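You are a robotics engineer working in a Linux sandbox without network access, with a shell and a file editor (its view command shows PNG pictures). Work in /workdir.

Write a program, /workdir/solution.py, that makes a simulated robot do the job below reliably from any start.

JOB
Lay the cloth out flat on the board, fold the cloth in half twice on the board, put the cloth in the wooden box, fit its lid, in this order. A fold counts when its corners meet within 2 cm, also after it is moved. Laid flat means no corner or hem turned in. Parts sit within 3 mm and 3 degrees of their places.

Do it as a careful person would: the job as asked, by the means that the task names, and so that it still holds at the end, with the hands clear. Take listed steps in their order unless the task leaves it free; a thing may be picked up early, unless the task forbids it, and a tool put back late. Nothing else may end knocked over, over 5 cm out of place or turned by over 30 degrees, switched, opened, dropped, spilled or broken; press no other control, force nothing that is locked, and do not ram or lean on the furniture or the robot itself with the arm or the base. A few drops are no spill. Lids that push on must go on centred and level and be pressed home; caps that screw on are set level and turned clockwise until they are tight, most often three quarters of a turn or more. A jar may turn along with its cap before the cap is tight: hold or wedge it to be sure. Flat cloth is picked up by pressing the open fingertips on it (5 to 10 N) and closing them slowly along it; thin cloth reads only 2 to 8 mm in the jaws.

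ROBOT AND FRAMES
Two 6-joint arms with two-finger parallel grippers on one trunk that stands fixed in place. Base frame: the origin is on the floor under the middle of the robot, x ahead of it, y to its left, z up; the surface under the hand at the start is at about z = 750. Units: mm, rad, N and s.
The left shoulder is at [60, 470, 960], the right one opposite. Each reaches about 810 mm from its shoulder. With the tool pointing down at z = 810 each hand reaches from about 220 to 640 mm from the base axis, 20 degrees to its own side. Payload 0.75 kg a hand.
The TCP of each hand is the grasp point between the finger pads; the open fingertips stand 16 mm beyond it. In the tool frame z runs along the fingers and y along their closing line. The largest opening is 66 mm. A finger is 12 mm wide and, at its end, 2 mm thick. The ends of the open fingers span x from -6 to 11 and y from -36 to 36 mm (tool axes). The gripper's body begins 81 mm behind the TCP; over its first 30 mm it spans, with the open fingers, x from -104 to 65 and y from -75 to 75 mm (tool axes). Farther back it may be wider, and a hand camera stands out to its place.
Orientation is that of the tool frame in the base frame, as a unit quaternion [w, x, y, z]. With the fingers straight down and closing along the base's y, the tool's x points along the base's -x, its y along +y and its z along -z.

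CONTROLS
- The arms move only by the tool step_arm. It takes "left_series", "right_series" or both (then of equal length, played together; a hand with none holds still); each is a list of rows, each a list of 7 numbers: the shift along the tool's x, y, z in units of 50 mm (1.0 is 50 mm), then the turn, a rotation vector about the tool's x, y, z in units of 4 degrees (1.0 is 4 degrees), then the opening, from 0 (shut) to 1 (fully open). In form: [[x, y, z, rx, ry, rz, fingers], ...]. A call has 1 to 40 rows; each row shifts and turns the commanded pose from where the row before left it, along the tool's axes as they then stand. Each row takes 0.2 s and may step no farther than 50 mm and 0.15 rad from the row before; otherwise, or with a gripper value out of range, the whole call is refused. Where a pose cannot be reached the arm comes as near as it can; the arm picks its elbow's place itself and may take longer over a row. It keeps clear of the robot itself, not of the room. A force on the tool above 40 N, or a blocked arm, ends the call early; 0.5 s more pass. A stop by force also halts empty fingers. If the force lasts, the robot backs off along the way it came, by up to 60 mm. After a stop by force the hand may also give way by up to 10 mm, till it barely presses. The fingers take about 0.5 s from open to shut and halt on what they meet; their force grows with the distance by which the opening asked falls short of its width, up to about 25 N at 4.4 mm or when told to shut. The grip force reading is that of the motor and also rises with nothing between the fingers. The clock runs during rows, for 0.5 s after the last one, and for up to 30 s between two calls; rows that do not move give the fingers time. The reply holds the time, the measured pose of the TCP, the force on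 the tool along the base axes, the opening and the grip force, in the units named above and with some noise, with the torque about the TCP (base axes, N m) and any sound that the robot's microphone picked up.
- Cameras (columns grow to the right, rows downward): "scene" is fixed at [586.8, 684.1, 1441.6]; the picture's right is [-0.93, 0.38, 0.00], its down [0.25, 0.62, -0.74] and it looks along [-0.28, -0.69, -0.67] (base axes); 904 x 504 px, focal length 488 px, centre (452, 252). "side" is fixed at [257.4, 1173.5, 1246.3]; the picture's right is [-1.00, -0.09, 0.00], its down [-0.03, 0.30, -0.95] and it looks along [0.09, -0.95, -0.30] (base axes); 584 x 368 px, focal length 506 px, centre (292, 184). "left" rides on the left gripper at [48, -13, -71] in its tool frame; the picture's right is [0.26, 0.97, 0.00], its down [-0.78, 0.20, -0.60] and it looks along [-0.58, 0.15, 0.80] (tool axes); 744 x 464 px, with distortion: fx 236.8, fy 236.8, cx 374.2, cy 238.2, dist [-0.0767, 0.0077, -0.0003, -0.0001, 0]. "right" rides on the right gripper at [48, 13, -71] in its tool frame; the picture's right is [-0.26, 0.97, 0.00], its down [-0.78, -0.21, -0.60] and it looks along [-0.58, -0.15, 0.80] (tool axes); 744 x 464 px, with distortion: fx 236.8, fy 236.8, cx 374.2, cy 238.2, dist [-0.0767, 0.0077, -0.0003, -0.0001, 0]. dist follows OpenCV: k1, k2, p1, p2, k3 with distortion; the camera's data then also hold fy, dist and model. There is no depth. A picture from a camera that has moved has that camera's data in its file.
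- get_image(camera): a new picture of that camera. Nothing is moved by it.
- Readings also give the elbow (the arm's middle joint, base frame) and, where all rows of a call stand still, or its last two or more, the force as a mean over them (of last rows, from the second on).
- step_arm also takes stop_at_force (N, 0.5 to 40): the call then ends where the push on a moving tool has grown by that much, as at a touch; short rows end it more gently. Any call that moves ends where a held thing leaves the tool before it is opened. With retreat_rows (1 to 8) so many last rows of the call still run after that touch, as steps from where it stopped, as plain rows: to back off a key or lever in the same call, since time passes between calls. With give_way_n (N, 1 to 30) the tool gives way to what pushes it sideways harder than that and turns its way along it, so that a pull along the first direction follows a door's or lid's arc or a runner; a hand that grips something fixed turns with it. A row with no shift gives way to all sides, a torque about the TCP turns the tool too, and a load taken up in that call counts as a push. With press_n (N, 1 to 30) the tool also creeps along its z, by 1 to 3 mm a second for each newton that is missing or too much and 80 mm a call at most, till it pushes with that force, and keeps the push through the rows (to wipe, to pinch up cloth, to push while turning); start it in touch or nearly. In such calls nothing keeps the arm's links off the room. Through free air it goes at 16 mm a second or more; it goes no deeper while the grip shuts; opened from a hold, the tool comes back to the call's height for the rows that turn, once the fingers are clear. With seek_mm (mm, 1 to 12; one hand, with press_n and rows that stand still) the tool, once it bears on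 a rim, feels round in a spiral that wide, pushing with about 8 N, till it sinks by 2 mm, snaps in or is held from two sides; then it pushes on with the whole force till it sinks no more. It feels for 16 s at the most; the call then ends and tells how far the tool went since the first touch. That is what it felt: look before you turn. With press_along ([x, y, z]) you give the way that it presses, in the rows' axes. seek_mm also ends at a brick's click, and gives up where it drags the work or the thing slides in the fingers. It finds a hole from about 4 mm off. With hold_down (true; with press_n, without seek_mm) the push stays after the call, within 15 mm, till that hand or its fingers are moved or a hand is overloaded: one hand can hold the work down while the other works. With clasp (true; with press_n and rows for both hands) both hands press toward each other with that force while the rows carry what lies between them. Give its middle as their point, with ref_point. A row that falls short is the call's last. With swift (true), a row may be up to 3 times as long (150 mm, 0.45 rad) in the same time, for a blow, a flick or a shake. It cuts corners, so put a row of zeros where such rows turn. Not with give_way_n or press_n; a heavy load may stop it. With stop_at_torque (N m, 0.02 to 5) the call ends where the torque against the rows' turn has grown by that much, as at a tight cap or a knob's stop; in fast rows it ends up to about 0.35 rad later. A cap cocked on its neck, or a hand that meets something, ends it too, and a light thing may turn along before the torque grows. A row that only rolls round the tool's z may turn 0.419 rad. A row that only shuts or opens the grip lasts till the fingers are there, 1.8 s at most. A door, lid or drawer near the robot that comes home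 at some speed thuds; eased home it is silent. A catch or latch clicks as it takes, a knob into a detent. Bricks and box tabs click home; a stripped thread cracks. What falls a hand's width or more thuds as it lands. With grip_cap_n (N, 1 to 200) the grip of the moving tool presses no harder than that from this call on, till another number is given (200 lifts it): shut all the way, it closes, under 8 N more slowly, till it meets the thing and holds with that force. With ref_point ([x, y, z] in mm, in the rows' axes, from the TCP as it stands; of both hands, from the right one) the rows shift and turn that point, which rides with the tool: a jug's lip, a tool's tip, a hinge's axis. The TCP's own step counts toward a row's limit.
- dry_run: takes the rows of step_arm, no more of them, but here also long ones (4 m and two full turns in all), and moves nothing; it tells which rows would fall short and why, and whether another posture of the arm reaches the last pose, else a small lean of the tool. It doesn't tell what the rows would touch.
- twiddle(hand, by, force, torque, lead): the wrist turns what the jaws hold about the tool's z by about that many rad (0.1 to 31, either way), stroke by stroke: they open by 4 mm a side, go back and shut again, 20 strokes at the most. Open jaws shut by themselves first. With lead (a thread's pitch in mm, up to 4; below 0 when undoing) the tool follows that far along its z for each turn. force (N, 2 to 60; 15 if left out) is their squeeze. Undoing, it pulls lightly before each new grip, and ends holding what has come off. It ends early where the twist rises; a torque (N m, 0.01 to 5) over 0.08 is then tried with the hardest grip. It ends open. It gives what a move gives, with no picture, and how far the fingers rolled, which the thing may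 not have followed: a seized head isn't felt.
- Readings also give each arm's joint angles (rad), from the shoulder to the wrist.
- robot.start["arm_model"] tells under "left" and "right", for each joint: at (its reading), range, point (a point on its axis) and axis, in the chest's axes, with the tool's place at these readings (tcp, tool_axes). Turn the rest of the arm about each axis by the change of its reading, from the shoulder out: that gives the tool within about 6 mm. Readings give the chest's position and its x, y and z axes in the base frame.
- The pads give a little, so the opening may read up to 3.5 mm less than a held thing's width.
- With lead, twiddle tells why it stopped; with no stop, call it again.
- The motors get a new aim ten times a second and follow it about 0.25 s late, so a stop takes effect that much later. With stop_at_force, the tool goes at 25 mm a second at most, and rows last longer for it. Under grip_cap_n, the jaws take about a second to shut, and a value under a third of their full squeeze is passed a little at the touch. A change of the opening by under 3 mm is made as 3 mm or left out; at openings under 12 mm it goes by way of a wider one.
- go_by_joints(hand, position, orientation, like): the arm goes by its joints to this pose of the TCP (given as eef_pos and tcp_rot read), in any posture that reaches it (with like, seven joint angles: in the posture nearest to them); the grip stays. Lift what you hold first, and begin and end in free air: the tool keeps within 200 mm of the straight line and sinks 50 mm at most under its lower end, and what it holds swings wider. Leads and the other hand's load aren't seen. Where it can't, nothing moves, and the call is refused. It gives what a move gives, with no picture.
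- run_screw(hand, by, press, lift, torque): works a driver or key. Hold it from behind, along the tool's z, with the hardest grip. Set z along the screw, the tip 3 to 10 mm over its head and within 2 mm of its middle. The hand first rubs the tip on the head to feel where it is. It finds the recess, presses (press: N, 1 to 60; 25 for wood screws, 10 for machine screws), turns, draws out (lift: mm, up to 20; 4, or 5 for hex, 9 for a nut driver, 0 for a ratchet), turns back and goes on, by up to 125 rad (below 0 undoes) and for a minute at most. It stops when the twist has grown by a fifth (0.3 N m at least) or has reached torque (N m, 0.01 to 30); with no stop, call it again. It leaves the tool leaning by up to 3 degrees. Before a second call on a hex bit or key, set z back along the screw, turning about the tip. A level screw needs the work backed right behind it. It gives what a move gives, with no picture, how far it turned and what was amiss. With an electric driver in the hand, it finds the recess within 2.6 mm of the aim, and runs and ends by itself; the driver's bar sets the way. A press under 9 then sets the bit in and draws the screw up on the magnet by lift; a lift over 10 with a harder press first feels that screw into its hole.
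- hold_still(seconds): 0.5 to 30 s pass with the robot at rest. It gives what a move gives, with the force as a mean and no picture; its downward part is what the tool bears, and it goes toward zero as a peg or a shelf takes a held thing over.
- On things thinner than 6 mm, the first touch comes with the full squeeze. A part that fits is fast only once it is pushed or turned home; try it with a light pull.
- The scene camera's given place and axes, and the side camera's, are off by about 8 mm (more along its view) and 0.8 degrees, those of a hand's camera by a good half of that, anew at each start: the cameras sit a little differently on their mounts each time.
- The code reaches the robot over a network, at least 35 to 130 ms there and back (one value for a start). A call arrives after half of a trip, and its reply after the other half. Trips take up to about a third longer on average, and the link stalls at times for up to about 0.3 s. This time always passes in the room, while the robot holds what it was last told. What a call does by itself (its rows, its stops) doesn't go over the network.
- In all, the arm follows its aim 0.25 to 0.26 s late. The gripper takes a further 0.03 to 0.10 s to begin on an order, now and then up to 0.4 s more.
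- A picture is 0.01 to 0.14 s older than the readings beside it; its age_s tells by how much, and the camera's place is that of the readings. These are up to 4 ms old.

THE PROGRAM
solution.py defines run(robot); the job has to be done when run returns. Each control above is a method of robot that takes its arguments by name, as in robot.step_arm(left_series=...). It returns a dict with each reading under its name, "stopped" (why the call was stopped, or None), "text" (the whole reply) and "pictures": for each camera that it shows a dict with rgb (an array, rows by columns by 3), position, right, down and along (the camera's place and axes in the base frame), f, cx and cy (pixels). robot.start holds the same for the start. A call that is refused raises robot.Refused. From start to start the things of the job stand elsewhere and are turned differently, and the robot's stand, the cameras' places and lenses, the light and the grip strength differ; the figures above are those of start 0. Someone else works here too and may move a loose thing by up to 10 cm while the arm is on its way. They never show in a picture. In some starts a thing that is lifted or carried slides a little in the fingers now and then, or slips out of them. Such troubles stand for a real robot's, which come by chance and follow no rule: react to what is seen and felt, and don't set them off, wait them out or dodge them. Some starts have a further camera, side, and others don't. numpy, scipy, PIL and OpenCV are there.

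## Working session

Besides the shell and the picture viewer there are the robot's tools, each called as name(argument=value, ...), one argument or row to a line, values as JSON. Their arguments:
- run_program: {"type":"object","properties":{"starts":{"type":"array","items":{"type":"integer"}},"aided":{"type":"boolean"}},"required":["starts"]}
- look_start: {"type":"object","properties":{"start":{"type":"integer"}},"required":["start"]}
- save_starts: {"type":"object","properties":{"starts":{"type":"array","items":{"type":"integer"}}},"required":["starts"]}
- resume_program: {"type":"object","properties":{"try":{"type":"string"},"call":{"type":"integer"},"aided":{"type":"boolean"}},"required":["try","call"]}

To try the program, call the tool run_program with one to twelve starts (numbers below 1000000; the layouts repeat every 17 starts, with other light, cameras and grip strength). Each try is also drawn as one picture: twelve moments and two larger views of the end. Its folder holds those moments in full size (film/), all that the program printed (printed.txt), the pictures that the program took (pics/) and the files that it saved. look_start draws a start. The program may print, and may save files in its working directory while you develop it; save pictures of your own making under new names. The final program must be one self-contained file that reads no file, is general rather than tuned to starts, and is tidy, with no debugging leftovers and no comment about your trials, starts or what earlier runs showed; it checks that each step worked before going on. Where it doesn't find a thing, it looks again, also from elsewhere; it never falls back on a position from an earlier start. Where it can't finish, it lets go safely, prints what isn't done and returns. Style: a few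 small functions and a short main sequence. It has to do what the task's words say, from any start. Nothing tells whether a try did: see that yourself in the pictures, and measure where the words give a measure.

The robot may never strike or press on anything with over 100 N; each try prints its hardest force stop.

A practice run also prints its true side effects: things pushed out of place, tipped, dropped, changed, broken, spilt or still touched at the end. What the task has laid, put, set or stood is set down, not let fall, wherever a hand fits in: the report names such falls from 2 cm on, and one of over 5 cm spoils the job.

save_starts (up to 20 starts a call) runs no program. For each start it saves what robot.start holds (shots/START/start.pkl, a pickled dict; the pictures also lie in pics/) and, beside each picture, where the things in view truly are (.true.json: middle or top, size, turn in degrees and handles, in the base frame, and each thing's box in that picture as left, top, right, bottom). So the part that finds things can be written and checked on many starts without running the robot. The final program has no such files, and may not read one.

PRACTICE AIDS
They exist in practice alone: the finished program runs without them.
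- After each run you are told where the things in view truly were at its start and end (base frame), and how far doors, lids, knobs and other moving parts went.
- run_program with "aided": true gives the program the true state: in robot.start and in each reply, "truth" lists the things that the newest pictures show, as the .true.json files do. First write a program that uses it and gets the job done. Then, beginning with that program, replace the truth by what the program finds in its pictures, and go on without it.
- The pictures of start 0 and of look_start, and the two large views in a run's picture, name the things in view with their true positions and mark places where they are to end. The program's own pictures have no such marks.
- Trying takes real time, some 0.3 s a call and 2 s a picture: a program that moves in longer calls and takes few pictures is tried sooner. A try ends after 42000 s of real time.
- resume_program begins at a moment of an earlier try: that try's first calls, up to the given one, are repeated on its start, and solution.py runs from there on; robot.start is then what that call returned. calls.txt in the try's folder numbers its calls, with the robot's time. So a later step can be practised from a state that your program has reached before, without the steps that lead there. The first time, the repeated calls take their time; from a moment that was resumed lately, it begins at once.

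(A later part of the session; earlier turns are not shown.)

```bash
cd /workdir && cat src/g_*.py src/h_*.py src/i_*.py dev/hem.py dev/e30.py dev/e26.py dev/e20.py dev/spy.py
```

```text
# ---------------------------------------------------------------- folding

def take_edge(rig, cloth, out, bite, insets, lean, opening, force):
    """Pinch both ends of the far (out 1) or the near (out -1) edge, a finger of each hand beside the cloth."""
    way, across, _ = turn(UP * cloth.frame(rig.board.yaw)[1]).T
    holds = {}
    for arm, inset in zip(rig.arms, insets):
        side = across * arm.side
        tip = cloth.corner(way * out, side) - way * out * bite - side * inset
        holds[arm] = arm.level_step(tip, bearing(-side), opening, least=lean)
    if not all(holds.values()):
        raise Trouble("the edge of the cloth is out of reach")
    pressed = pinch(rig, holds, force)
    rig.robot.both(('pinched', [pressed[arm].tip - holds[arm].tip for arm in holds]))
    return holds, {arm: (pressed[arm].tip - hold.tip) * (X + Y) for arm, hold in holds.items()}, way, across


def lower_corner(rig, arm, way):
    """The near corner of the cloth's lower half, as the camera of the hand that carries the upper half sees it."""
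    side = np.cross(UP, way) * arm.side
    part = Cloth([rig.look(arm)], arm.goal.tip - way * 118, rig.board, 100)
    if part.share < .01:
        raise Trouble("the lower half of the cloth is not in view")
    SAY('lower', part.corner(-way, side))
    return Corner(part.corner(-way, side), bearing(way - side))


def first_fold(rig, cloth):
    """Hang the cloth by its near edge, lay its lower half down and bring the edge back over that."""
    holds, drift, way, across = take_edge(rig, cloth, -1, 14, (14, 14), 9, .66, 8)
    span = length(rig.left.goal.tip - rig.right.goal.tip)
    middle = {arm: Step(work_place(rig) + across * arm.side * span / 2, hold.rot) for arm, hold in holds.items()}
    rig.carry(shifted(holds, UP * 120), shifted(middle, UP * 324 - way * 160))
    rig.carry(*(shifted(middle, way * ahead + UP * up) for ahead, up in (
        (-145, 284), (-60, 250), (20, 200), (90, 140), (150, 75), (110, 85), (60, 92), (-15, 68))), speed=130)
    lower = {arm: lower_corner(rig, arm, way) for arm in holds}
    ends = {arm: Step(lower[arm].place - across * arm.side * 14 + drift[arm], hold.rot) for arm, hold in holds.items()}
    rig.carry(*(shifted(ends, way * short + UP * up) for short, up in ((46, 40), (29, 20), (26, 10))), speed=60)
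    rig.robot.both('laid')
    rig.grip(holds, 1.0)
    rig.robot.both('open')
    stroke(rig, lower, 5)


def slide_strip(rig, cloth, goal):
    """Press on both ends of the folded cloth and slide it to goal, with the fold on the left."""
    middle, yaw, sizes = cloth.frame(rig.board.yaw)
    yaw += QUARTER * (sizes[0] > sizes[1])

    goal = goal + (goal - middle) * min(18 / length(goal - middle), 1)

    def ends(centre, yaw, up):
        return {arm: Step(centre + turn(UP * yaw) @ [0, arm.side * 112, up], pointing(yaw + facing, lean * DEG))
                for arm, facing, lean in zip(rig.arms, (-QUARTER, 0), (5, 20))}

    rig.move({arm: [arm.step_to(*step[:2], 1.0)] for arm, step in ends(middle, yaw, 110).items()})
    rig.carry(ends(middle, yaw, 16), speed=130)
    rig.press(ends(middle, yaw, 0), 6, [1.0] * 10)
    rig.carry(*(ends(mix(middle, goal, min(share * 2.5, 1)), mix(yaw, QUARTER, share), 2)
                for share in (.2, .4, .6, .8, 1)), speed=60, press_n=6)


def crease(rig, cloth):
    """Press the first fold flat, so that its two layers keep together."""
    way, across, _ = turn(UP * cloth.frame(rig.board.yaw)[1]).T
    near, far = (cloth.corner(way * out, across) - across * 6 for out in (-1, 1))
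    rig.park([rig.right])
    rig.move({rig.left: [rig.left.step_to(mix(near, far, share) + UP * up, pointing(bearing(-across), 15 * DEG), 1.0)
                         for share in (.135, .237, .446, .554, .763, .865) for up in (45, 15, -9, -9, 45)]}, 150)


def second_fold(rig, cloth):
    """Carry the far end of the strip over to its near end, and smooth the corners down."""
    holds, drift, way, across = take_edge(rig, cloth, 1, 18, (20, 14), 30, .72, 12)
    rig.carry(*(shifted(holds, UP * up - way * back) for back, up in ((30, 35), (72, 75), (127, 90), (185, 65))),
              speed=120)
    end = lower_corner(rig, rig.right, way).place + across * 14 + drift[rig.right] * (Y - X)
    ends = shifted(holds, end - holds[rig.right].tip)
    rig.carry(shifted(ends, way * 46 + UP * 28), speed=120)
    rig.robot.both('laid')
    rig.grip(holds, 1.0)
    rig.carry(shifted(ends, way * 46 + UP * 70))
    rig.robot.both('open')
    rig.grip(holds, .1)
    rig.carry(*(shifted(ends, way * short + UP * up) for short, up in (
        (75, 70), (75, 13), (30, 11), (-12, 8), (-12, 35), (10, 35), (10, 14))), speed=60)
    rig.robot.both('stroked')
    rig.press(holds, 6, [.1] * 8)


# ---------------------------------------------------------------- box and lid

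def spot_wood(view, board):
    """The rough places of the box and of the lid, which is the one with a dark knob."""
    def free(points):
        return np.all([off_centre(square, points) > size / 2 for square, size in zip(squares, (BOARD, BOX))], 0)

    def knob(square):
        red = view.colours(view.pixels(ground(square.centre + UP * 20, 0, 40, 2)))[..., 0]
        return ndimage.black_tophat(ndimage.uniform_filter(red, 5), 25)[10:-10, 10:-10].max() / np.median(red)

    squares = [board]
    for _ in range(2):
        squares.append(find_square(view, place_on(board, 40, -380, LID_HEIGHT - BOARD_HEIGHT), 380, BOX, free)[1])
    box, lid = sorted(squares[1:], key=knob)
    return Square(box.centre + UP * (BOX_HEIGHT - LID_HEIGHT), box.yaw), lid


def fit_slab(views, rough, height, spread, least):
    """The top of the box or the lid, fitted to at least so many points of its outline in these views."""
    def square(x):
        return Square(rough.centre + x[:3] * (spread, spread, 2), wrap(rough.yaw, QUARTER) + x[3] * 5 * DEG)

    x, agreeing = fit_outlines(lambda x: [(view, *slab_outline(square(x), BOX, height, view.place)) for view in views],
                               4, (45, 25, 10, 4))
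    SAY('fit', x.round(1), agreeing, square(x).centre, round(square(x).yaw / DEG, 1))
    if agreeing < least:
        raise Trouble("the box or its lid is not where it was seen")
    return square(x)


def measure(rig, rough, height):
    """Look down at the box or the lid with the hand turned three ways. Gives its top."""
    arm, views = rig.right, []
    for yaw in (60, 0, -60):
        rig.move({arm: [rig.rise(arm), arm.step_to(rough.centre, pointing(yaw * DEG), 1.0, 230), Step()]})
        views.append(rig.look(arm))
    return fit_slab(views, rough, height, 25, 70)


def find_box_and_lid(rig):
    """Spot both with the scene camera, or else with the hand's, and measure them from nearby."""
    rig.park(rig.arms)
    for left in (None, -380, -480, -280):
        if left:
            rig.move({rig.right: [rig.right.step_to(place_on(rig.board, 40, left), pointing(QUARTER), 1.0, 380)]})
        box, lid = spot_wood(rig.look(rig.right) if left else rig.scene(), rig.board)
        try:
            return measure(rig, box, BOX_HEIGHT), measure(rig, lid, LID_PLATE)
        except Trouble as trouble:
            print(trouble)
    raise Trouble("the box and its lid are not in view")


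def stow(rig, cloth, box):
    """Hang the folded cloth by its four corners and lay it into the box. Gives the box."""
    arm, yaw = rig.right, cloth.frame(rig.board.yaw)[1] + QUARTER / 2
    holds = {arm: arm.level_step(cloth.outer_corners(rig.board.yaw)[2] + heading(yaw) * 25, yaw, 1.0)}
    pinch(rig, holds, 6)
    rig.robot.both('pinched')
    rig.carry(shifted(holds, heading(yaw) * 20 + UP * 100), shifted(holds, heading(yaw) * 100 + UP * 250), speed=100)

    def above_floor(across, up):
        tip = place_on(box, across, across, up - BOX_DEPTH)
        return {arm: Step(tip, turn(UP * wrap(box.yaw + QUARTER / 2 - yaw)) @ holds[arm].rot)}

    rig.carry(above_floor(70, 255), speed=150)
    box = fit_slab([rig.look(arm), rig.scene()], box, BOX_HEIGHT, 25, 15)
    rig.carry(*(above_floor(*point) for point in ((40, 190), (-10, 115), (-60, 40), (-62, 16))), speed=80)
    rig.robot.both('in')
    rig.grip(holds, .4)
    rig.carry(above_floor(-62, 80))
    return box


def put_lid_on(rig, box, lid):
    """Take the lid by its knob, see how it sits in the hand, and press it into the box. Gives its rise."""
    arm, outward = rig.right, bearing(lid.centre - rig.right.shoulder)
    hold = arm.level_step(lid.centre, outward + wrap(lid.yaw + QUARTER / 2 - outward, QUARTER), 1.0, 40)
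    if not hold:
        raise Trouble("the lid is out of reach")
    rig.move({arm: [arm.step_to(hold.tip + UP * up, hold.rot, 1.0) for up in (130, 60)]})
    if length(fit_slab([rig.look(arm)], lid, LID_PLATE, 25, 8).centre - lid.centre) > 7:
        raise Trouble("the lid has moved")
    rig.carry({arm: Step(hold.tip + UP * 9, hold.rot)}, speed=100)
    rig.press({arm: hold}, 3, [1.0] * 6 + [.8, .6, .5, .42, .34, 0.0, 0.0], grip_cap_n=200)
    rig.robot.both('gripped')
    if abs(arm.width - KNOB) > 4:
        raise Trouble("the fingers missed the knob")
    gripped = arm.goal.tip
    rig.carry({arm: Step(hold.tip + UP * 90, hold.rot)}, speed=100)
    tip, rot = arm.pose()
    held = fit_slab([rig.look(arm)], Square(lid.centre + tip - gripped, lid.yaw), LID_PLATE, 3, 0)
    swing = turn(UP * wrap(box.yaw - held.yaw, QUARTER))
    home = {arm: Step(box.centre + UP * LID_PLATE + swing @ (tip - held.centre), swing @ rot)}
    rig.carry(shifted(home, UP * 55), speed=120)
    rig.carry(shifted(home, UP * 14), speed=60)
    rig.press(home, 15, [0.0] * 12)
    SAY('pressed', arm.goal.tip[2] - gripped[2])
    if arm.goal.tip[2] - gripped[2] > BOX_HEIGHT - LID_PLATE + 4:
        rig.press(home, 15, [0.0] * 5, seek_mm=6)
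    rig.robot.both(('sought', arm.goal.tip - home[arm].tip, arm.goal.tip[2] - gripped[2]))
    rise = arm.goal.tip[2] - gripped[2]
    rig.grip(home, 1.0)
    return rise


# ---------------------------------------------------------------- the job

def check_fold(rig, place, sizes):
    """Look at the folded cloth and make sure that it has these sizes."""
    cloth = find_cloth(rig, place)
    SAY('check', cloth.frame(rig.board.yaw)[0][:2].round(), cloth.frame(rig.board.yaw)[2].round(), round(cloth.share, 2))
    if max(sizes) < CLOTH: rig.robot.inspect(cloth)
    if abs(cloth.frame(rig.board.yaw)[2] - sizes).max() > 25:
        raise Trouble("the fold is not true")
    return cloth


def fold_twice(rig, cloth):
    """Fold the flat cloth to a strip, turn that to point away from the robot and fold it again."""
    first_fold(rig, cloth)
    cloth = check_fold(rig, work_place(rig), (CLOTH / 2, CLOTH))
    place = work_place(rig, 38, 115) - X * 28
    for _ in range(3):
        slide_strip(rig, cloth, place)
        cloth = check_fold(rig, place, (CLOTH, CLOTH / 2))
        if length(cloth.frame(0)[0] - place) < 12:
            break
    crease(rig, cloth)
    second_fold(rig, check_fold(rig, place, (CLOTH, CLOTH / 2)))
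    return check_fold(rig, place - X * 65, (CLOTH / 2, CLOTH / 2))


def pack_cloth(rig):
    for _ in range(2):
        with recovering(rig):
            cloth = fold_twice(rig, spread(rig))
            if _ == 0 and rig.robot.t < 600: continue
            return stow(rig, cloth, find_box_and_lid(rig)[0])
    raise Trouble("the cloth could not be folded and put away")


def close_box(rig):
    for _ in range(2):
        with recovering(rig):
            box, lid = find_box_and_lid(rig)
            rise = put_lid_on(rig, box, lid)
            return measure(rig, Square(box.centre + UP * LID_PLATE, box.yaw), BOX_HEIGHT + LID_PLATE)
    raise Trouble("the lid is not on")


def main(rig):
    calibrate(rig)
    pack_cloth(rig)
    close_box(rig)
    rig.park(rig.arms)
def comb_hem(rig, cloth, arm, ends):
    """Lift the middle of a side hem, and draw its ends through the lightly shut fingers of the hand on that side."""
    holder = rig.arms[arm is rig.left]
    middle, yaw, _ = cloth.frame(rig.board.yaw)
    out = heading(yaw + arm.side * QUARTER)
    middle = middle + out * cloth.at(cloth.mask, middle + np.arange(220)[:, None] * out).sum()
    hold = {holder: holder.level_step(middle - out * 19, bearing(out), .66, 10, 6)}
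    pinch(rig, hold)
    SAY('pinched', holder.width)
    for end in ends:
        way = heading(yaw) * end

        def held(along, up):
            return holder.step_to(middle - out * 22 + way * along + UP * up, pointing(bearing(out), 40 * DEG))

        def jaws(along, inside, up, roll, opening):
            rot = pointing(bearing(-out), 54 * DEG) @ turn(-UP * (90 + (90 - roll) * end) * DEG * arm.side)
            lower = middle - out * inside + way * along + UP * up
            return arm.step_to(lower + rot[:, 1] * np.sign(rot[2, 1]) * opening * 33, rot, opening)

        gap = P['gap'] / 66
        rig.move({holder: [held(0, 58)]})
        rig.move({arm: [jaws(10, -40, up, 50, .8) for up in (100, 25)]})
        rig.move({arm: [jaws(10, -25, 6, 50, .8)]}, 80)
        rig.move({arm: [jaws(10, 34, 5, 50, .8)]}, 80)
        rig.move({arm: [jaws(30, 40, 12, 65, .55), jaws(50, 44, 16, 80, .2)], holder: [held(0, 46), held(0, 34)]}, 60)
        rig.move({arm: [Step(opening=gap), Step(), Step()]}, grip_cap_n=200)
        rig.robot.both(('bit', arm.width, arm.squeeze), [arm])
        if arm.squeeze > 8: raise Trouble('jam')
        rig.move({holder: [held(-back, 25) for back in (5, 15, 25)],
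                  arm: [jaws(along, 46, 14, 90, gap) for along in (80, 125, 165)]}, 60)
        SAY('slid', arm.width, arm.squeeze)
        rig.move({arm: [Step(opening=.5), jaws(160, -40, 70, 90, .5)]})
    rig.move({holder: [Step(hold[holder].tip + UP * 10, hold[holder].rot)]}, 100)
    rig.press(hold, 3, [0.0] * 6 + [*np.linspace(.2, .6, 7)])
P={'gap':3.0}
def run(robot):
    spy=Spy(robot); rig=attach(spy,Rig(spy))
    try:
        cloth=find_cloth(rig,work_place(rig))
        comb_hem(rig,cloth,rig.left,(1,-1))
        for _ in range(3):
            cloth=find_cloth(rig,work_place(rig)); lies_flat(cloth,rig.board)
            if _<2: lay_flat(rig,cloth,*hem_holds(rig,cloth))
    except Exception: import traceback; spy.say(traceback.format_exc()[-700:])
    print(' '*3000)
P={'rounds':2}
def run(robot):
    spy=Spy(robot); rig=attach(spy,Rig(spy))
    try:
        if not rig.board: calibrate(rig)
        try: spread(rig)
        except Trouble: lies_flat(find_cloth(rig,work_place(rig)),rig.board)
    except Exception: import traceback; spy.say(traceback.format_exc()[-700:])
    print(' '*3000)
P={}
def run(robot):
    spy=Spy(robot); rig=attach(spy,Rig(spy))
    try: main(rig)
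    except Exception: import traceback; spy.say(traceback.format_exc()[-700:])
    print(' '*3000)
import pickle, time, sys
np.set_printoptions(precision=1, suppress=True, linewidth=220)
class Spy:
    """dev wrapper: logs each call"""
    def __init__(s,robot):
        s.r=robot; s.Refused=robot.Refused; s.start=dict(robot.start); s.T={}; s.n=CALL0; s.t0=time.time(); s.rig=None; s.log=open('log.txt','w'); s.pk=open('views.pkl','wb'); s.t=0; s.marks={}
        s.start['pictures']=dict(s.start.get('pictures',{})); s.note(s.start)
        for h in ('left','right'):
            if h not in s.start['pictures']: s.start['pictures'][h]=s.get_image(camera=h)['pictures'][h]
    def note(s,r):
        for t in r.get('truth',[]): s.T[t['name']]=t
    def where(s):
        f=sys._getframe(2); o=[]
        while f and f.f_code.co_name!='run':
            if f.f_code.co_name not in('move','picture','<listcomp>','<dictcomp>','call','main','pack_cloth','fold_twice','close_box'): o.append(f.f_code.co_name)
            f=f.f_back
        return '/'.join(o[::-1])
    def cloth(s):
        t=s.T.get('cloth'); return f"{np.array(t['own_corners']).astype(int).tolist()} open={t['lies_open']} top={t['top_z']}" if t else ''
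    def corners(s): return np.array(s.T['cloth']['own_corners'])
    def state(s):
        g=s.rig; return dict(err={a.name:a.error.tolist() for a in (g.left,g.right)},mount={a.name:[m.tolist() for m in a.mount] for a in (g.left,g.right)},scene=g.scene_error.tolist(),board=g.board and [g.board.centre.tolist(),float(g.board.yaw)],arms=[a.name for a in g.arms])
    def get_image(s,camera):
        r=s.r.get_image(camera=camera); s.n+=1; s.note(r); w=s.where(); print(s.n,'pic',camera,w,file=s.log,flush=True)
        if s.rig and s.rig.board:
            p=dict(r['pictures'][camera]); p['rgb']=cv2.imencode('.jpg',p['rgb'],[1,97,cv2.IMWRITE_JPEG_SAMPLING_FACTOR,cv2.IMWRITE_JPEG_SAMPLING_FACTOR_444])[1]
            pickle.dump(dict(n=s.n,cam=camera,where=w,pic=p,q={a.name:a.joints for a in (s.rig.left,s.rig.right)},w={a.name:a.width for a in (s.rig.left,s.rig.right)},T=dict(s.T),state=s.state()),s.pk); s.pk.flush()
        return r
    def __getattr__(s,name):
        def call(**k):
            r=getattr(s.r,name)(**k); s.n+=1; s.note(r); s.t=r.get('time_s',s.t); o=f"{s.n} {name if name!='step_arm' else ''} {s.where()} t={s.t} {r.get('stopped') or ''}"
            for a in (s.rig.left,s.rig.right):
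                if (a.name+'_series' in k or k.get('hand')==a.name) and name!='dry_run':
                    a.read(r); o+=f"\n     {a.name[0]} {a.pose()[0]} e={a.pose()[0]-a.goal.tip} F={r[a.name+'_force']} w={a.width} g={a.squeeze} lean={np.arcsin(-a.pose()[1][2,0])/DEG:.0f}"
            x=[l for l in r.get('text','').split('\n') if l.strip() and not l.startswith(('left_','right_','time_s','chest','truth','stopped','left joints','right joints','stops so'))]
            if x: o+='\n     TEXT '+' | '.join(x)[:300]
            d=s.gap()
            if d<45: o+=f'\n     NEAR {d:.0f}'
            c=s.cloth()
            if c!=s.marks.get('c'): o+='\n     cloth '+c; s.marks['c']=c
            for x in r:
                if 'sound' in x or 'heard' in x: o+=f'\n     {x} {r[x]}'
            print(o,file=s.log,flush=True); return r
        return call
    def gap(s):
        P=[]
        for a in (s.rig.left,s.rig.right):
            t,R=a.pose(); w=t-R[:,2]*HAND; e=a.shoulder+turn(UP*a.joints[0])@turn(Y*a.joints[1])@UPPER_ARM
            P.append(np.vstack([t+Arm.BODY@R.T,np.linspace(t,w,6),np.linspace(w,e,8)]))
        return length(P[0][:,None]-P[1]).min()
    def nearest(s,p):
        c=s.corners()+s.rig.board.centre-s.T['board']['top']; return (p-c[length(c-p).argmin()]).round()
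    def both(s,tag,only=None):
        A=only or [a for a in s.rig.arms if a.pose()[0][1]<500]
        for a in A: s.rig.look(a)
        if only: return s.say(*tag)
        s.rig.scene(); s.say(tag,[(a.width,a.pose()[0].round()) for a in A])
    def inspect(s,cloth):
        rig=s.rig; mid,yaw,size=cloth.frame(rig.board.yaw); C=cloth.outer_corners(rig.board.yaw)
        def over(arm,p,face,H=230):
            rot=pointing(face,-4*DEG); return arm.step_to(p+UP*H-rot@arm.mount[0],rot,1.0)
        def shots(P):
            rig.park([a for a in rig.arms if a not in P]); rig.move({a:[p,Step()] for a,p in P.items()}); [rig.look(a) for a in P]
        with suppress(Trouble):
            if size.min()>250:
                for l,r in ((0,3),(1,2)): shots({rig.left:over(rig.left,C[l],yaw-QUARTER),rig.right:over(rig.right,C[r],yaw+QUARTER)})
            elif size[1]>250: shots({rig.left:over(rig.left,C[1],yaw-QUARTER),rig.right:over(rig.right,C[2],yaw+QUARTER)})
            elif size[0]>250:
                for k in (2,3): shots({rig.right:over(rig.right,C[k],yaw+QUARTER)})
            else:
                shots({rig.right:over(rig.right,C[2],yaw+QUARTER/2)}); shots({rig.right:over(rig.right,mid,yaw+QUARTER,280)})
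                shots({rig.right:rig.right.step_to(C[2]-heading(yaw+1.1)*45+UP*25,pointing(yaw+1.1,35*DEG),1.0)})
    def say(s,*a):
        print(f'#{s.n} t={s.t} real={time.time()-s.t0:.0f}',*a,s.cloth(),flush=True); print('##',*a,file=s.log,flush=True)
def attach(spy,rig):
    spy.rig=rig; globals()["SAY"]=spy.say
    if STATE and spy.start['time_s']>0:
        for a in (rig.left,rig.right):
            a.error=np.array(STATE['err'][a.name]); a.mount=tuple(np.array(m) for m in STATE['mount'][a.name]); a.goal=Step(*a.pose()); a.opening=0.0 if a.squeeze>2 else min(1.,a.width/66)
        rig.scene_error=np.array(STATE['scene']); rig.board=Square(np.array(STATE['board'][0]),STATE['board'][1]); rig.arms=[a for a in rig.arms if a.name in STATE['arms']]
    return rig
```

```bash
cd /workdir && ls dev/v054 && cat dev/v054/e_*.py dev/v054/f_*.py
```

```text
a_head.py
b_arm.py
c_view.py
d_rig.py
e_sight.py
f_cloth.py
g_fold.py
h_box.py
i_main.py
# ---------------------------------------------------------------- seeing the cloth

class Cloth:
    """The cloth as seen from above: a level grid with its footprint."""

    PITCH = 2.0

    def __init__(self, views, around, board, half=300):
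        self.points = ground(np.r_[around[:2], board.centre[2] + 2], 0, half, self.PITCH)
        shown = np.array([view.shows(self.points) for view in views])
        colours = np.array([view.colours(view.pixels(self.points)) for view in views])
        pale = np.array([self.pale(view, seen, board) for view, seen in zip(views, colours)])
        allowed = (self.points[..., 0] > 150) | (abs(self.points[..., 1]) > 680)
        allowed &= (abs((self.points - board.centre) @ turn(UP * board.yaw)) < (280, 590, 9)).all(-1)
        parts = ndimage.label(ndimage.binary_opening(
            (pale | ~shown).all(0) & pale.any(0) & allowed, np.ones((3, 3))))[0]
        largest = parts == np.bincount(parts.ravel(), minlength=2)[1:].argmax() + 1
        self.mask = ndimage.binary_fill_holes(ndimage.binary_closing(largest, np.ones((3, 3))))
        self.whole = ndimage.binary_erosion(shown.any(0), iterations=3)[self.mask].all()
        self.cells = self.points[self.mask]
        self.share = len(self.cells) * (self.PITCH / CLOTH) ** 2
        self.roomy = (self.points - board.centre) @ heading(board.yaw + QUARTER) > 10 - BOARD / 2
        self.raised = pale.any(0) & ~pale.all(0) & shown.all(0)

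    @staticmethod
    def pale(view, colours, board):
        """Which colours are neither blue like the table nor as dark or as yellow as the board."""
        brown = view.colours(view.pixels(ground(*board, BOARD / 2 - 6, 6)))
        brown = brown[(warmth(brown) > .33) & (brown[..., 0] > np.maximum(1.17 * brown[..., 1], 70))]
        _, board_green, board_blue = np.median(brown, 0) if len(brown) > 200 else (130, 100, 75)
        green, blue = colours[..., 1], colours[..., 2]
        warm = warmth(colours) > -.12
        bright = blue > np.maximum(1.25 * board_blue, .58 * ndimage.maximum_filter(blue * warm, 7))
        return ndimage.binary_closing(warm & bright & (green / blue < .96 * board_green / board_blue))

    def at(self, layer, points):
        cells = (np.asarray(points) - self.points[0, 0])[..., :2] / self.PITCH
        return ndimage.map_coordinates(layer.astype(float), np.moveaxis(cells, -1, 0), order=1)

    def corner(self, first, second):
        """Where the edges meet that face these two ways."""
        inner = self.cells[(self.cells @ (first + second)).argmax()] - 32 * (first + second)
        steps, band = np.arange(.5, 60)[:, None, None], np.arange(-20, 21, 4)[:, None]
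        return inner + sum(way * np.median(self.at(self.mask, inner + steps * way + band * other).sum(0))
                           for way, other in permutations((first, second)))

    def frame(self, near):
        """The rectangle around the cloth: its middle, its yaw nearest to near, and its two sizes."""
        middle, sizes, angle = cv2.minAreaRect(self.cells[:, :2].astype(np.float32))
        quarters = round((near - angle * DEG) / QUARTER)
        return np.r_[middle, self.cells[0, 2]], angle * DEG + quarters * QUARTER, np.roll(sizes, quarters)

    def outer_corners(self, near):
        """The corners of the cloth as a rectangle: far left, near left, near right and far right."""
        way, across, _ = turn(UP * self.frame(near)[1]).T
        return np.array([self.corner(way * out, across * side) for out, side in ((1, 1), (-1, 1), (-1, -1), (1, -1))])

    def tips(self):
        """The tips of the outline, likeliest first. The cloth's own corners are sharp, low and far out."""
        def around(layer, radius):
            disc = length(ground(np.zeros(3), 0, radius, self.PITCH)) < radius
            return cv2.filter2D(layer.astype(float), -1, disc / disc.sum())

        blunt = np.where(self.mask, around(self.mask, 30), 1)
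        odds = 6.7 - 26 * blunt - 6 * around(self.raised, 36) + length(self.points - self.cells.mean(0)) / 65
        peaks = (odds == ndimage.maximum_filter(odds, 25)) & (blunt < .45) & self.roomy
        return sorted((Corner(place, bearing(self.cells[length(self.cells - place) < 45].mean(0) - place), chance)
                       for place, chance in zip(self.points[peaks], expit(odds[peaks]))), key=lambda tip: -tip.chance)


def lookout(arm, centre):
    """A pose from which this hand's camera sees the surroundings of centre, clear of the fingers."""
    for back, off in product(range(190, 600, 50), (90, 75, 60, 45)):
        yaw, lean = -arm.side * off * DEG, np.arctan2(back + 160, 440) - 22 * DEG
        tip, rot = centre - heading(yaw) * back + UP * 370, pointing(yaw, lean) @ turn(UP * arm.side * 10 * DEG)
        if arm.reaches(tip, rot):
            return Step(tip, rot, 1.0)
    raise Trouble(f"the {arm.name} hand cannot look at {np.round(centre)}")


def survey(rig, centre):
    """Lift the hands and take a picture of centre with each of them."""
    if any(arm.holding for arm in rig.arms):
        let_go(rig)
    rig.move({arm: [rig.rise(arm), lookout(arm, centre), Step()] for arm in rig.arms})
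    return [rig.look(arm) for arm in rig.arms]


def find_cloth(rig, expected):
    """Look for the cloth where it is expected, then all along the table."""
    for centre in (expected, *(place_on(rig.board, 0, left) for left in (0, 360, -250))):
        for _ in range(2):
            cloth = Cloth(survey(rig, centre), centre, rig.board)
            if cloth.share < .07:
                break
            if cloth.whole:
                return cloth
            centre = cloth.cells.mean(0)
        else:
            return cloth
    raise Trouble("the cloth is not in view")


# ---------------------------------------------------------------- spreading the cloth

def work_place(rig, ahead=32, aside=28):
    """A place at most so far from the middle of the board, drawn toward where both hands reach best."""
    toward = (np.array([420.0, 0, 0]) - rig.board.centre) @ turn(UP * rig.board.yaw)
    return place_on(rig.board, np.clip(toward[0], -ahead, ahead), np.clip(toward[1], -aside, aside))


def apart(holds):
    """Whether two hands at these poses keep off each other."""
    (first, first_rot, _), (second, second_rot, _) = holds.values()
    way = heading(bearing(second - first))
    body = np.vstack([Arm.BODY, [(side * 45, 0, -HAND) for side in (1, -1)]])
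    return (body @ first_rot.T @ way).max() - (body @ second_rot.T @ way).min() + 20 < length(second - first)


def pinch(rig, holds, force):
    """Press the open fingertips down and close them slowly on the cloth. Gives where they were pressed."""
    if not all(holds.values()):
        raise Trouble("the cloth is out of reach")
    rig.park([arm for arm in rig.arms if arm not in holds])
    rig.move({arm: [arm.step_to(hold.tip + UP * 110, *hold[1:])] for arm, hold in holds.items()}, tries=1)
    pressed = {}
    for tilt in (0, 1.5 * DEG, -1.5 * DEG):
        rig.move({arm: [Step(hold.tip + UP * up, hold.rot @ turn(X * tilt)) for up in (50, 20, 7)]
                  for arm, hold in holds.items()}, 130)
        rig.press(holds, force, [1.0] * 8)
        rig.feel_board(holds)
        pressed.update({arm: Step(arm.goal.tip, hold.rot) for arm, hold in holds.items()})
        widest = max(hold.opening for hold in holds.values())
        stopped = rig.press(holds, force, [*np.arange(widest - .06, .17, -.06), 0.0, 0.0], grip_cap_n=22)
        for squeeze in (23, 24):
            if stopped or min(arm.squeeze for arm in holds) < 12:
                stopped = rig.press(holds, min(force, 8), [0.0] * 3, grip_cap_n=squeeze)
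        holds = {arm: Step(*hold[:2], min(hold.opening + .12, 1)) for arm, hold in holds.items() if not arm.holding}
        if not holds:
            return pressed
        rig.move({arm: [arm.step_to(arm.goal.tip + UP * 30, hold.rot), Step(opening=hold.opening)]
                  for arm, hold in holds.items()})
    raise Trouble("the fingers did not catch the cloth")


def let_go(rig):
    """Lower cloth that hangs in the hands to the board, and open them."""
    loaded = {arm: arm.goal for arm in rig.arms if arm.holding}
    if any(step.tip[2] > rig.board.centre[2] + 40 for step in loaded.values()):
        middle = np.mean([step.tip for step in loaded.values()], 0)
        ends = {arm: Step(work_place(rig) + np.clip(step.tip - middle, -140, 140) * (X + Y), step.rot)
                for arm, step in loaded.items()}
        with suppress(Trouble):
            rig.park([arm for arm in rig.arms if arm not in loaded])
            rig.carry({arm: rig.rise(arm) for arm in loaded}, shifted(ends, UP * 150), shifted(ends, UP * 20))
    rig.grip(rig.arms, 1.0)


def fetch(rig, place):
    """Bring the cloth from a place on the right back to the board."""
    holds = {rig.right: rig.right.level_step(place, bearing(place - rig.right.shoulder), .7, 40)}
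    pinch(rig, holds, 8)
    rig.carry(shifted(holds, UP * 350))
    let_go(rig)
    return work_place(rig)


def lay_down(rig, ends, way, drop):
    """Trail the hanging cloth onto the board along way, till the hands are at ends."""
    path = [shifted(ends, (UP * up - way * back) * drop) for back, up in (
        (1.2, 1.1), (1.18, 1.0), (.97, .88), (.54, .54), (.28, .18), (.17, .04), (0, 0))]
    rig.carry(path[0])
    rig.carry(*path[1:], speed=160)


def corner_hold(arm, corner, facing=None, opening=1.0):
    """A pose with the fingers astride a corner, or as nearly so as the arm reaches; or None."""
    tip = corner.place + heading(corner.inward) * BITE
    outward = bearing(tip - arm.shoulder)
    facing = outward + wrap((corner.inward if facing is None else facing) - outward, np.pi)
    return arm.level_step(tip, facing, opening, 20) or arm.level_step(tip, facing, min(opening, .8), 90)


def pair_holds(cloth, pair):
    """Holds astride two tips. Open cloth is taken by its side hems instead, which rolls its corners less."""
    if cloth.share < NEARLY_OPEN:
        return {arm: corner_hold(arm, tip) for arm, tip in pair.items()}
    left, right = pair.values()
    return {arm: corner_hold(arm, tip, bearing(left.place - right.place) + QUARTER * (P['v'] != 'g'), .7) for arm, tip in pair.items()}


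def turned_hold(arm, hold, tip, angle):
    """A level pose at tip, turned from hold by this angle as far as the wrist allows."""
    yaw = bearing(hold.rot[:, 1]) - QUARTER
    outward = bearing(tip - arm.shoulder)
    yaw = outward + np.clip(wrap(yaw - outward) + wrap(angle), -2.2, 2.2)
    return arm.level_step(tip, yaw, None, 30) or Step(tip, pointing(yaw))


def shake_out(rig, cloth):
    """Hang the cloth from the left hand and lay it down lengthwise. Gives where it then lies."""
    hold = next(filter(None, (corner_hold(rig.left, tip) for tip in cloth.tips())), None)
    if not hold:
        return fetch(rig, cloth.cells[length(cloth.cells - work_place(rig)).argsort()[len(cloth.cells) // 10]])
    end = Step(np.array([370.0, -90.0, rig.board.centre[2] + 10]), pointing(-60 * DEG))
    pinch(rig, {rig.left: hold}, 7)
    rig.carry({rig.left: Step(hold.tip + UP * 330, hold.rot)})
    lay_down(rig, {rig.left: end}, -Y, 410)
    rig.grip([rig.left], 1.0)
    return end.tip + Y * 190


def best_pair(rig, cloth, used):
    """The tips that are likeliest to be the ends of one hem, one for each hand and not both just used."""
    def rating(pair):
        span = length(pair[0].place - pair[1].place)
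        again = cloth.share < NEARLY_OPEN and all(length((used - tip.place)[:, :2]).min() < 65 for tip in pair)
        handy = np.interp(span, (140, 250, 330, 350), (0, 1, 1, .3))
        handy *= abs(pair[0].place - pair[1].place)[1] / span + (3 if cloth.share < NEARLY_OPEN else 0)
        return pair[0].chance * pair[1].chance * handy / (1 + 9 * again)

    for pair in sorted(filter(rating, combinations(cloth.tips(), 2)), key=rating, reverse=True)[:8]:
        for left, right in sorted(permutations(pair), key=lambda order: order[1].place[1]):
            if left.place[1] > right.place[1] - 80:
                holds = pair_holds(cloth, {rig.left: left, rig.right: right})
                if all(holds.values()) and apart(holds):
                    return {rig.left: left, rig.right: right}
    return None


def hold_apart(rig, holds, span):
    """Hold the hands high over the board, this far apart if the cloth lets them. Gives how far they got."""
    rig.carry({arm: Step(work_place(rig) + Y * arm.side * span / 2 + UP * 330, hold.rot)
               for arm, hold in holds.items()})
    return length(rig.left.pose()[0] - rig.right.pose()[0])


def draw_taut(rig, holds, span):
    """Draw the hands apart till the cloth holds them back. Gives its length between them."""
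    for span in np.arange(min(span - 10, 260), 440, 18):
        reached = hold_apart(rig, holds, span)
        if reached < span - 12:
            break
    return reached - 13


def stretch_out(rig, cloth, pair, turn_over):
    """Hang the cloth between both hands, draw it taut and lay it on the board. Gives where it then lies."""
    def ends(span):
        middle = work_place(rig) - X * 6 + across * max(span / 2 - 148, 0)
        middle += UP * 20 - way * 112 if turn_over else UP * 8 + way * 137
        return {arm: turned_hold(arm, hold, middle + across * arm.side * span / 2,
                                 bearing(-way - across * arm.side) - pair[arm].inward) for arm, hold in holds.items()}

    holds = pair_holds(cloth, pair)
    left, right = (tip.place for tip in pair.values())
    way, across, _ = turn(UP * rig.board.yaw).T
    way = way * np.sign(np.cross(left - right, cloth.cells.mean(0) - right)[2])
    pinch(rig, holds, 7)
    span = length(rig.left.goal.tip - rig.right.goal.tip) - 2
    rig.carry(shifted({arm: arm.goal for arm in holds}, UP * 200))
    if cloth.share >= NEARLY_OPEN and length(left - right) > CLOTH - 25:
        hold_apart(rig, ends(span), span)
    else:
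        span = draw_taut(rig, ends(CLOTH - 25), span)
    SAY('span', int(length(left - right)), int(span), [arm.width for arm in holds], P['v'] + 'so'[int(abs(left - right)[1] > abs(left - right)[0])], int(way[0] > 0))
    lay_down(rig, ends(span), -way if turn_over else way, np.interp(span, (300, 400), (285, 215)))
    rig.grip(holds, 1.0)
    return work_place(rig)


def stroke(rig, corners, height):
    """Sweep the shut fingers at this height from inside the cloth out over these corners."""
    ends = {arm: arm.level_step(corner.place - heading(corner.inward) * 10, -arm.side * 20 * DEG, .1, 40)
            for arm, corner in corners.items()}
    if all(ends.values()):
        rig.move({arm: [rig.rise(arm)] for arm in corners})
        for speed, path in ((220, ((80, 110), (80, 30))), (60, ((80, height), (40, height), (0, height), (0, 40)))):
            rig.move({arm: [arm.step_to(end.tip + heading(corners[arm].inward) * inside + UP * up, *end[1:])
                            for inside, up in path] for arm, end in ends.items()}, speed)


def smooth(rig, cloth):
    """Stroke the four corners of the open cloth flat. Gives where it then lies."""
    middle = cloth.cells.mean(0)
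    corners = [Corner(place, bearing(middle - place)) for place in cloth.outer_corners(rig.board.yaw)]
    for pair in (corners[::3], corners[1:3]):
        if off_centre(rig.board, pair[1].place) < BOARD / 2:
            stroke(rig, dict(zip(rig.arms, pair)), P['h'])
    SAY('span 0 0 []', 'Sm', P['h'])
    return middle


def lies_flat(cloth, board):
    """Whether the cloth is a full square with four sharp corners, all on the board."""
    corners = cloth.outer_corners(board.yaw)
    sides = length(corners - np.roll(corners, 1, 0))
    blunt = max(length(cloth.cells - corner).min() for corner in corners)
    SAY('flat?', round(cloth.share, 2), sides.round(), round(blunt, 1), int(off_centre(board, corners).max()), [round(float(c.chance), 2) for c in cloth.tips()[:5]])
    return cloth.share > .95 and sides.min() > CLOTH - 15 and blunt < 9 and off_centre(board, corners).max() < BOARD / 2 - 4


def spread(rig):
    """Shake and stretch the cloth till it lies flat on the board."""
    place, used, shares = place_on(rig.board, 0, 300), np.zeros((1, 3)), []
    for _ in range(16):
        with recovering(rig):
            cloth = find_cloth(rig, place)
            lies_flat(cloth, rig.board)
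            if cloth.share > NEARLY_OPEN:
                P['h'] = int(np.random.choice([2, 4]))
                cloth = find_cloth(rig, smooth(rig, cloth))
                if lies_flat(cloth, rig.board):
                    return cloth
            P['v'] = 'A' if cloth.share < NEARLY_OPEN else 'ffggc'[np.random.randint(5)]
            shares.append(cloth.share)
            stuck = len(shares) > 4 and max(shares[-3:]) < min(max(shares[:-3]) + .05, NEARLY_OPEN)
            pair = not stuck and np.ptp(cloth.cells, axis=0).max() > 240 and best_pair(rig, cloth, used)
            place, shares = cloth.cells.mean(0), shares if pair else []
            place = stretch_out(rig, cloth, pair, P['v'] in 'fg') if pair else shake_out(rig, cloth)
        used = np.array([arm.goal.tip for arm in rig.arms])
    raise Trouble("the cloth does not come to lie flat")


@contextmanager
def recovering(rig):
    """Report trouble, let go safely and carry on."""
    try:
        yield
    except (Trouble, rig.robot.Refused) as trouble:
        SAY('TROUBLE', [arm.width for arm in rig.arms])
        print(trouble)
        with suppress(Trouble, rig.robot.Refused):
            let_go(rig)
```

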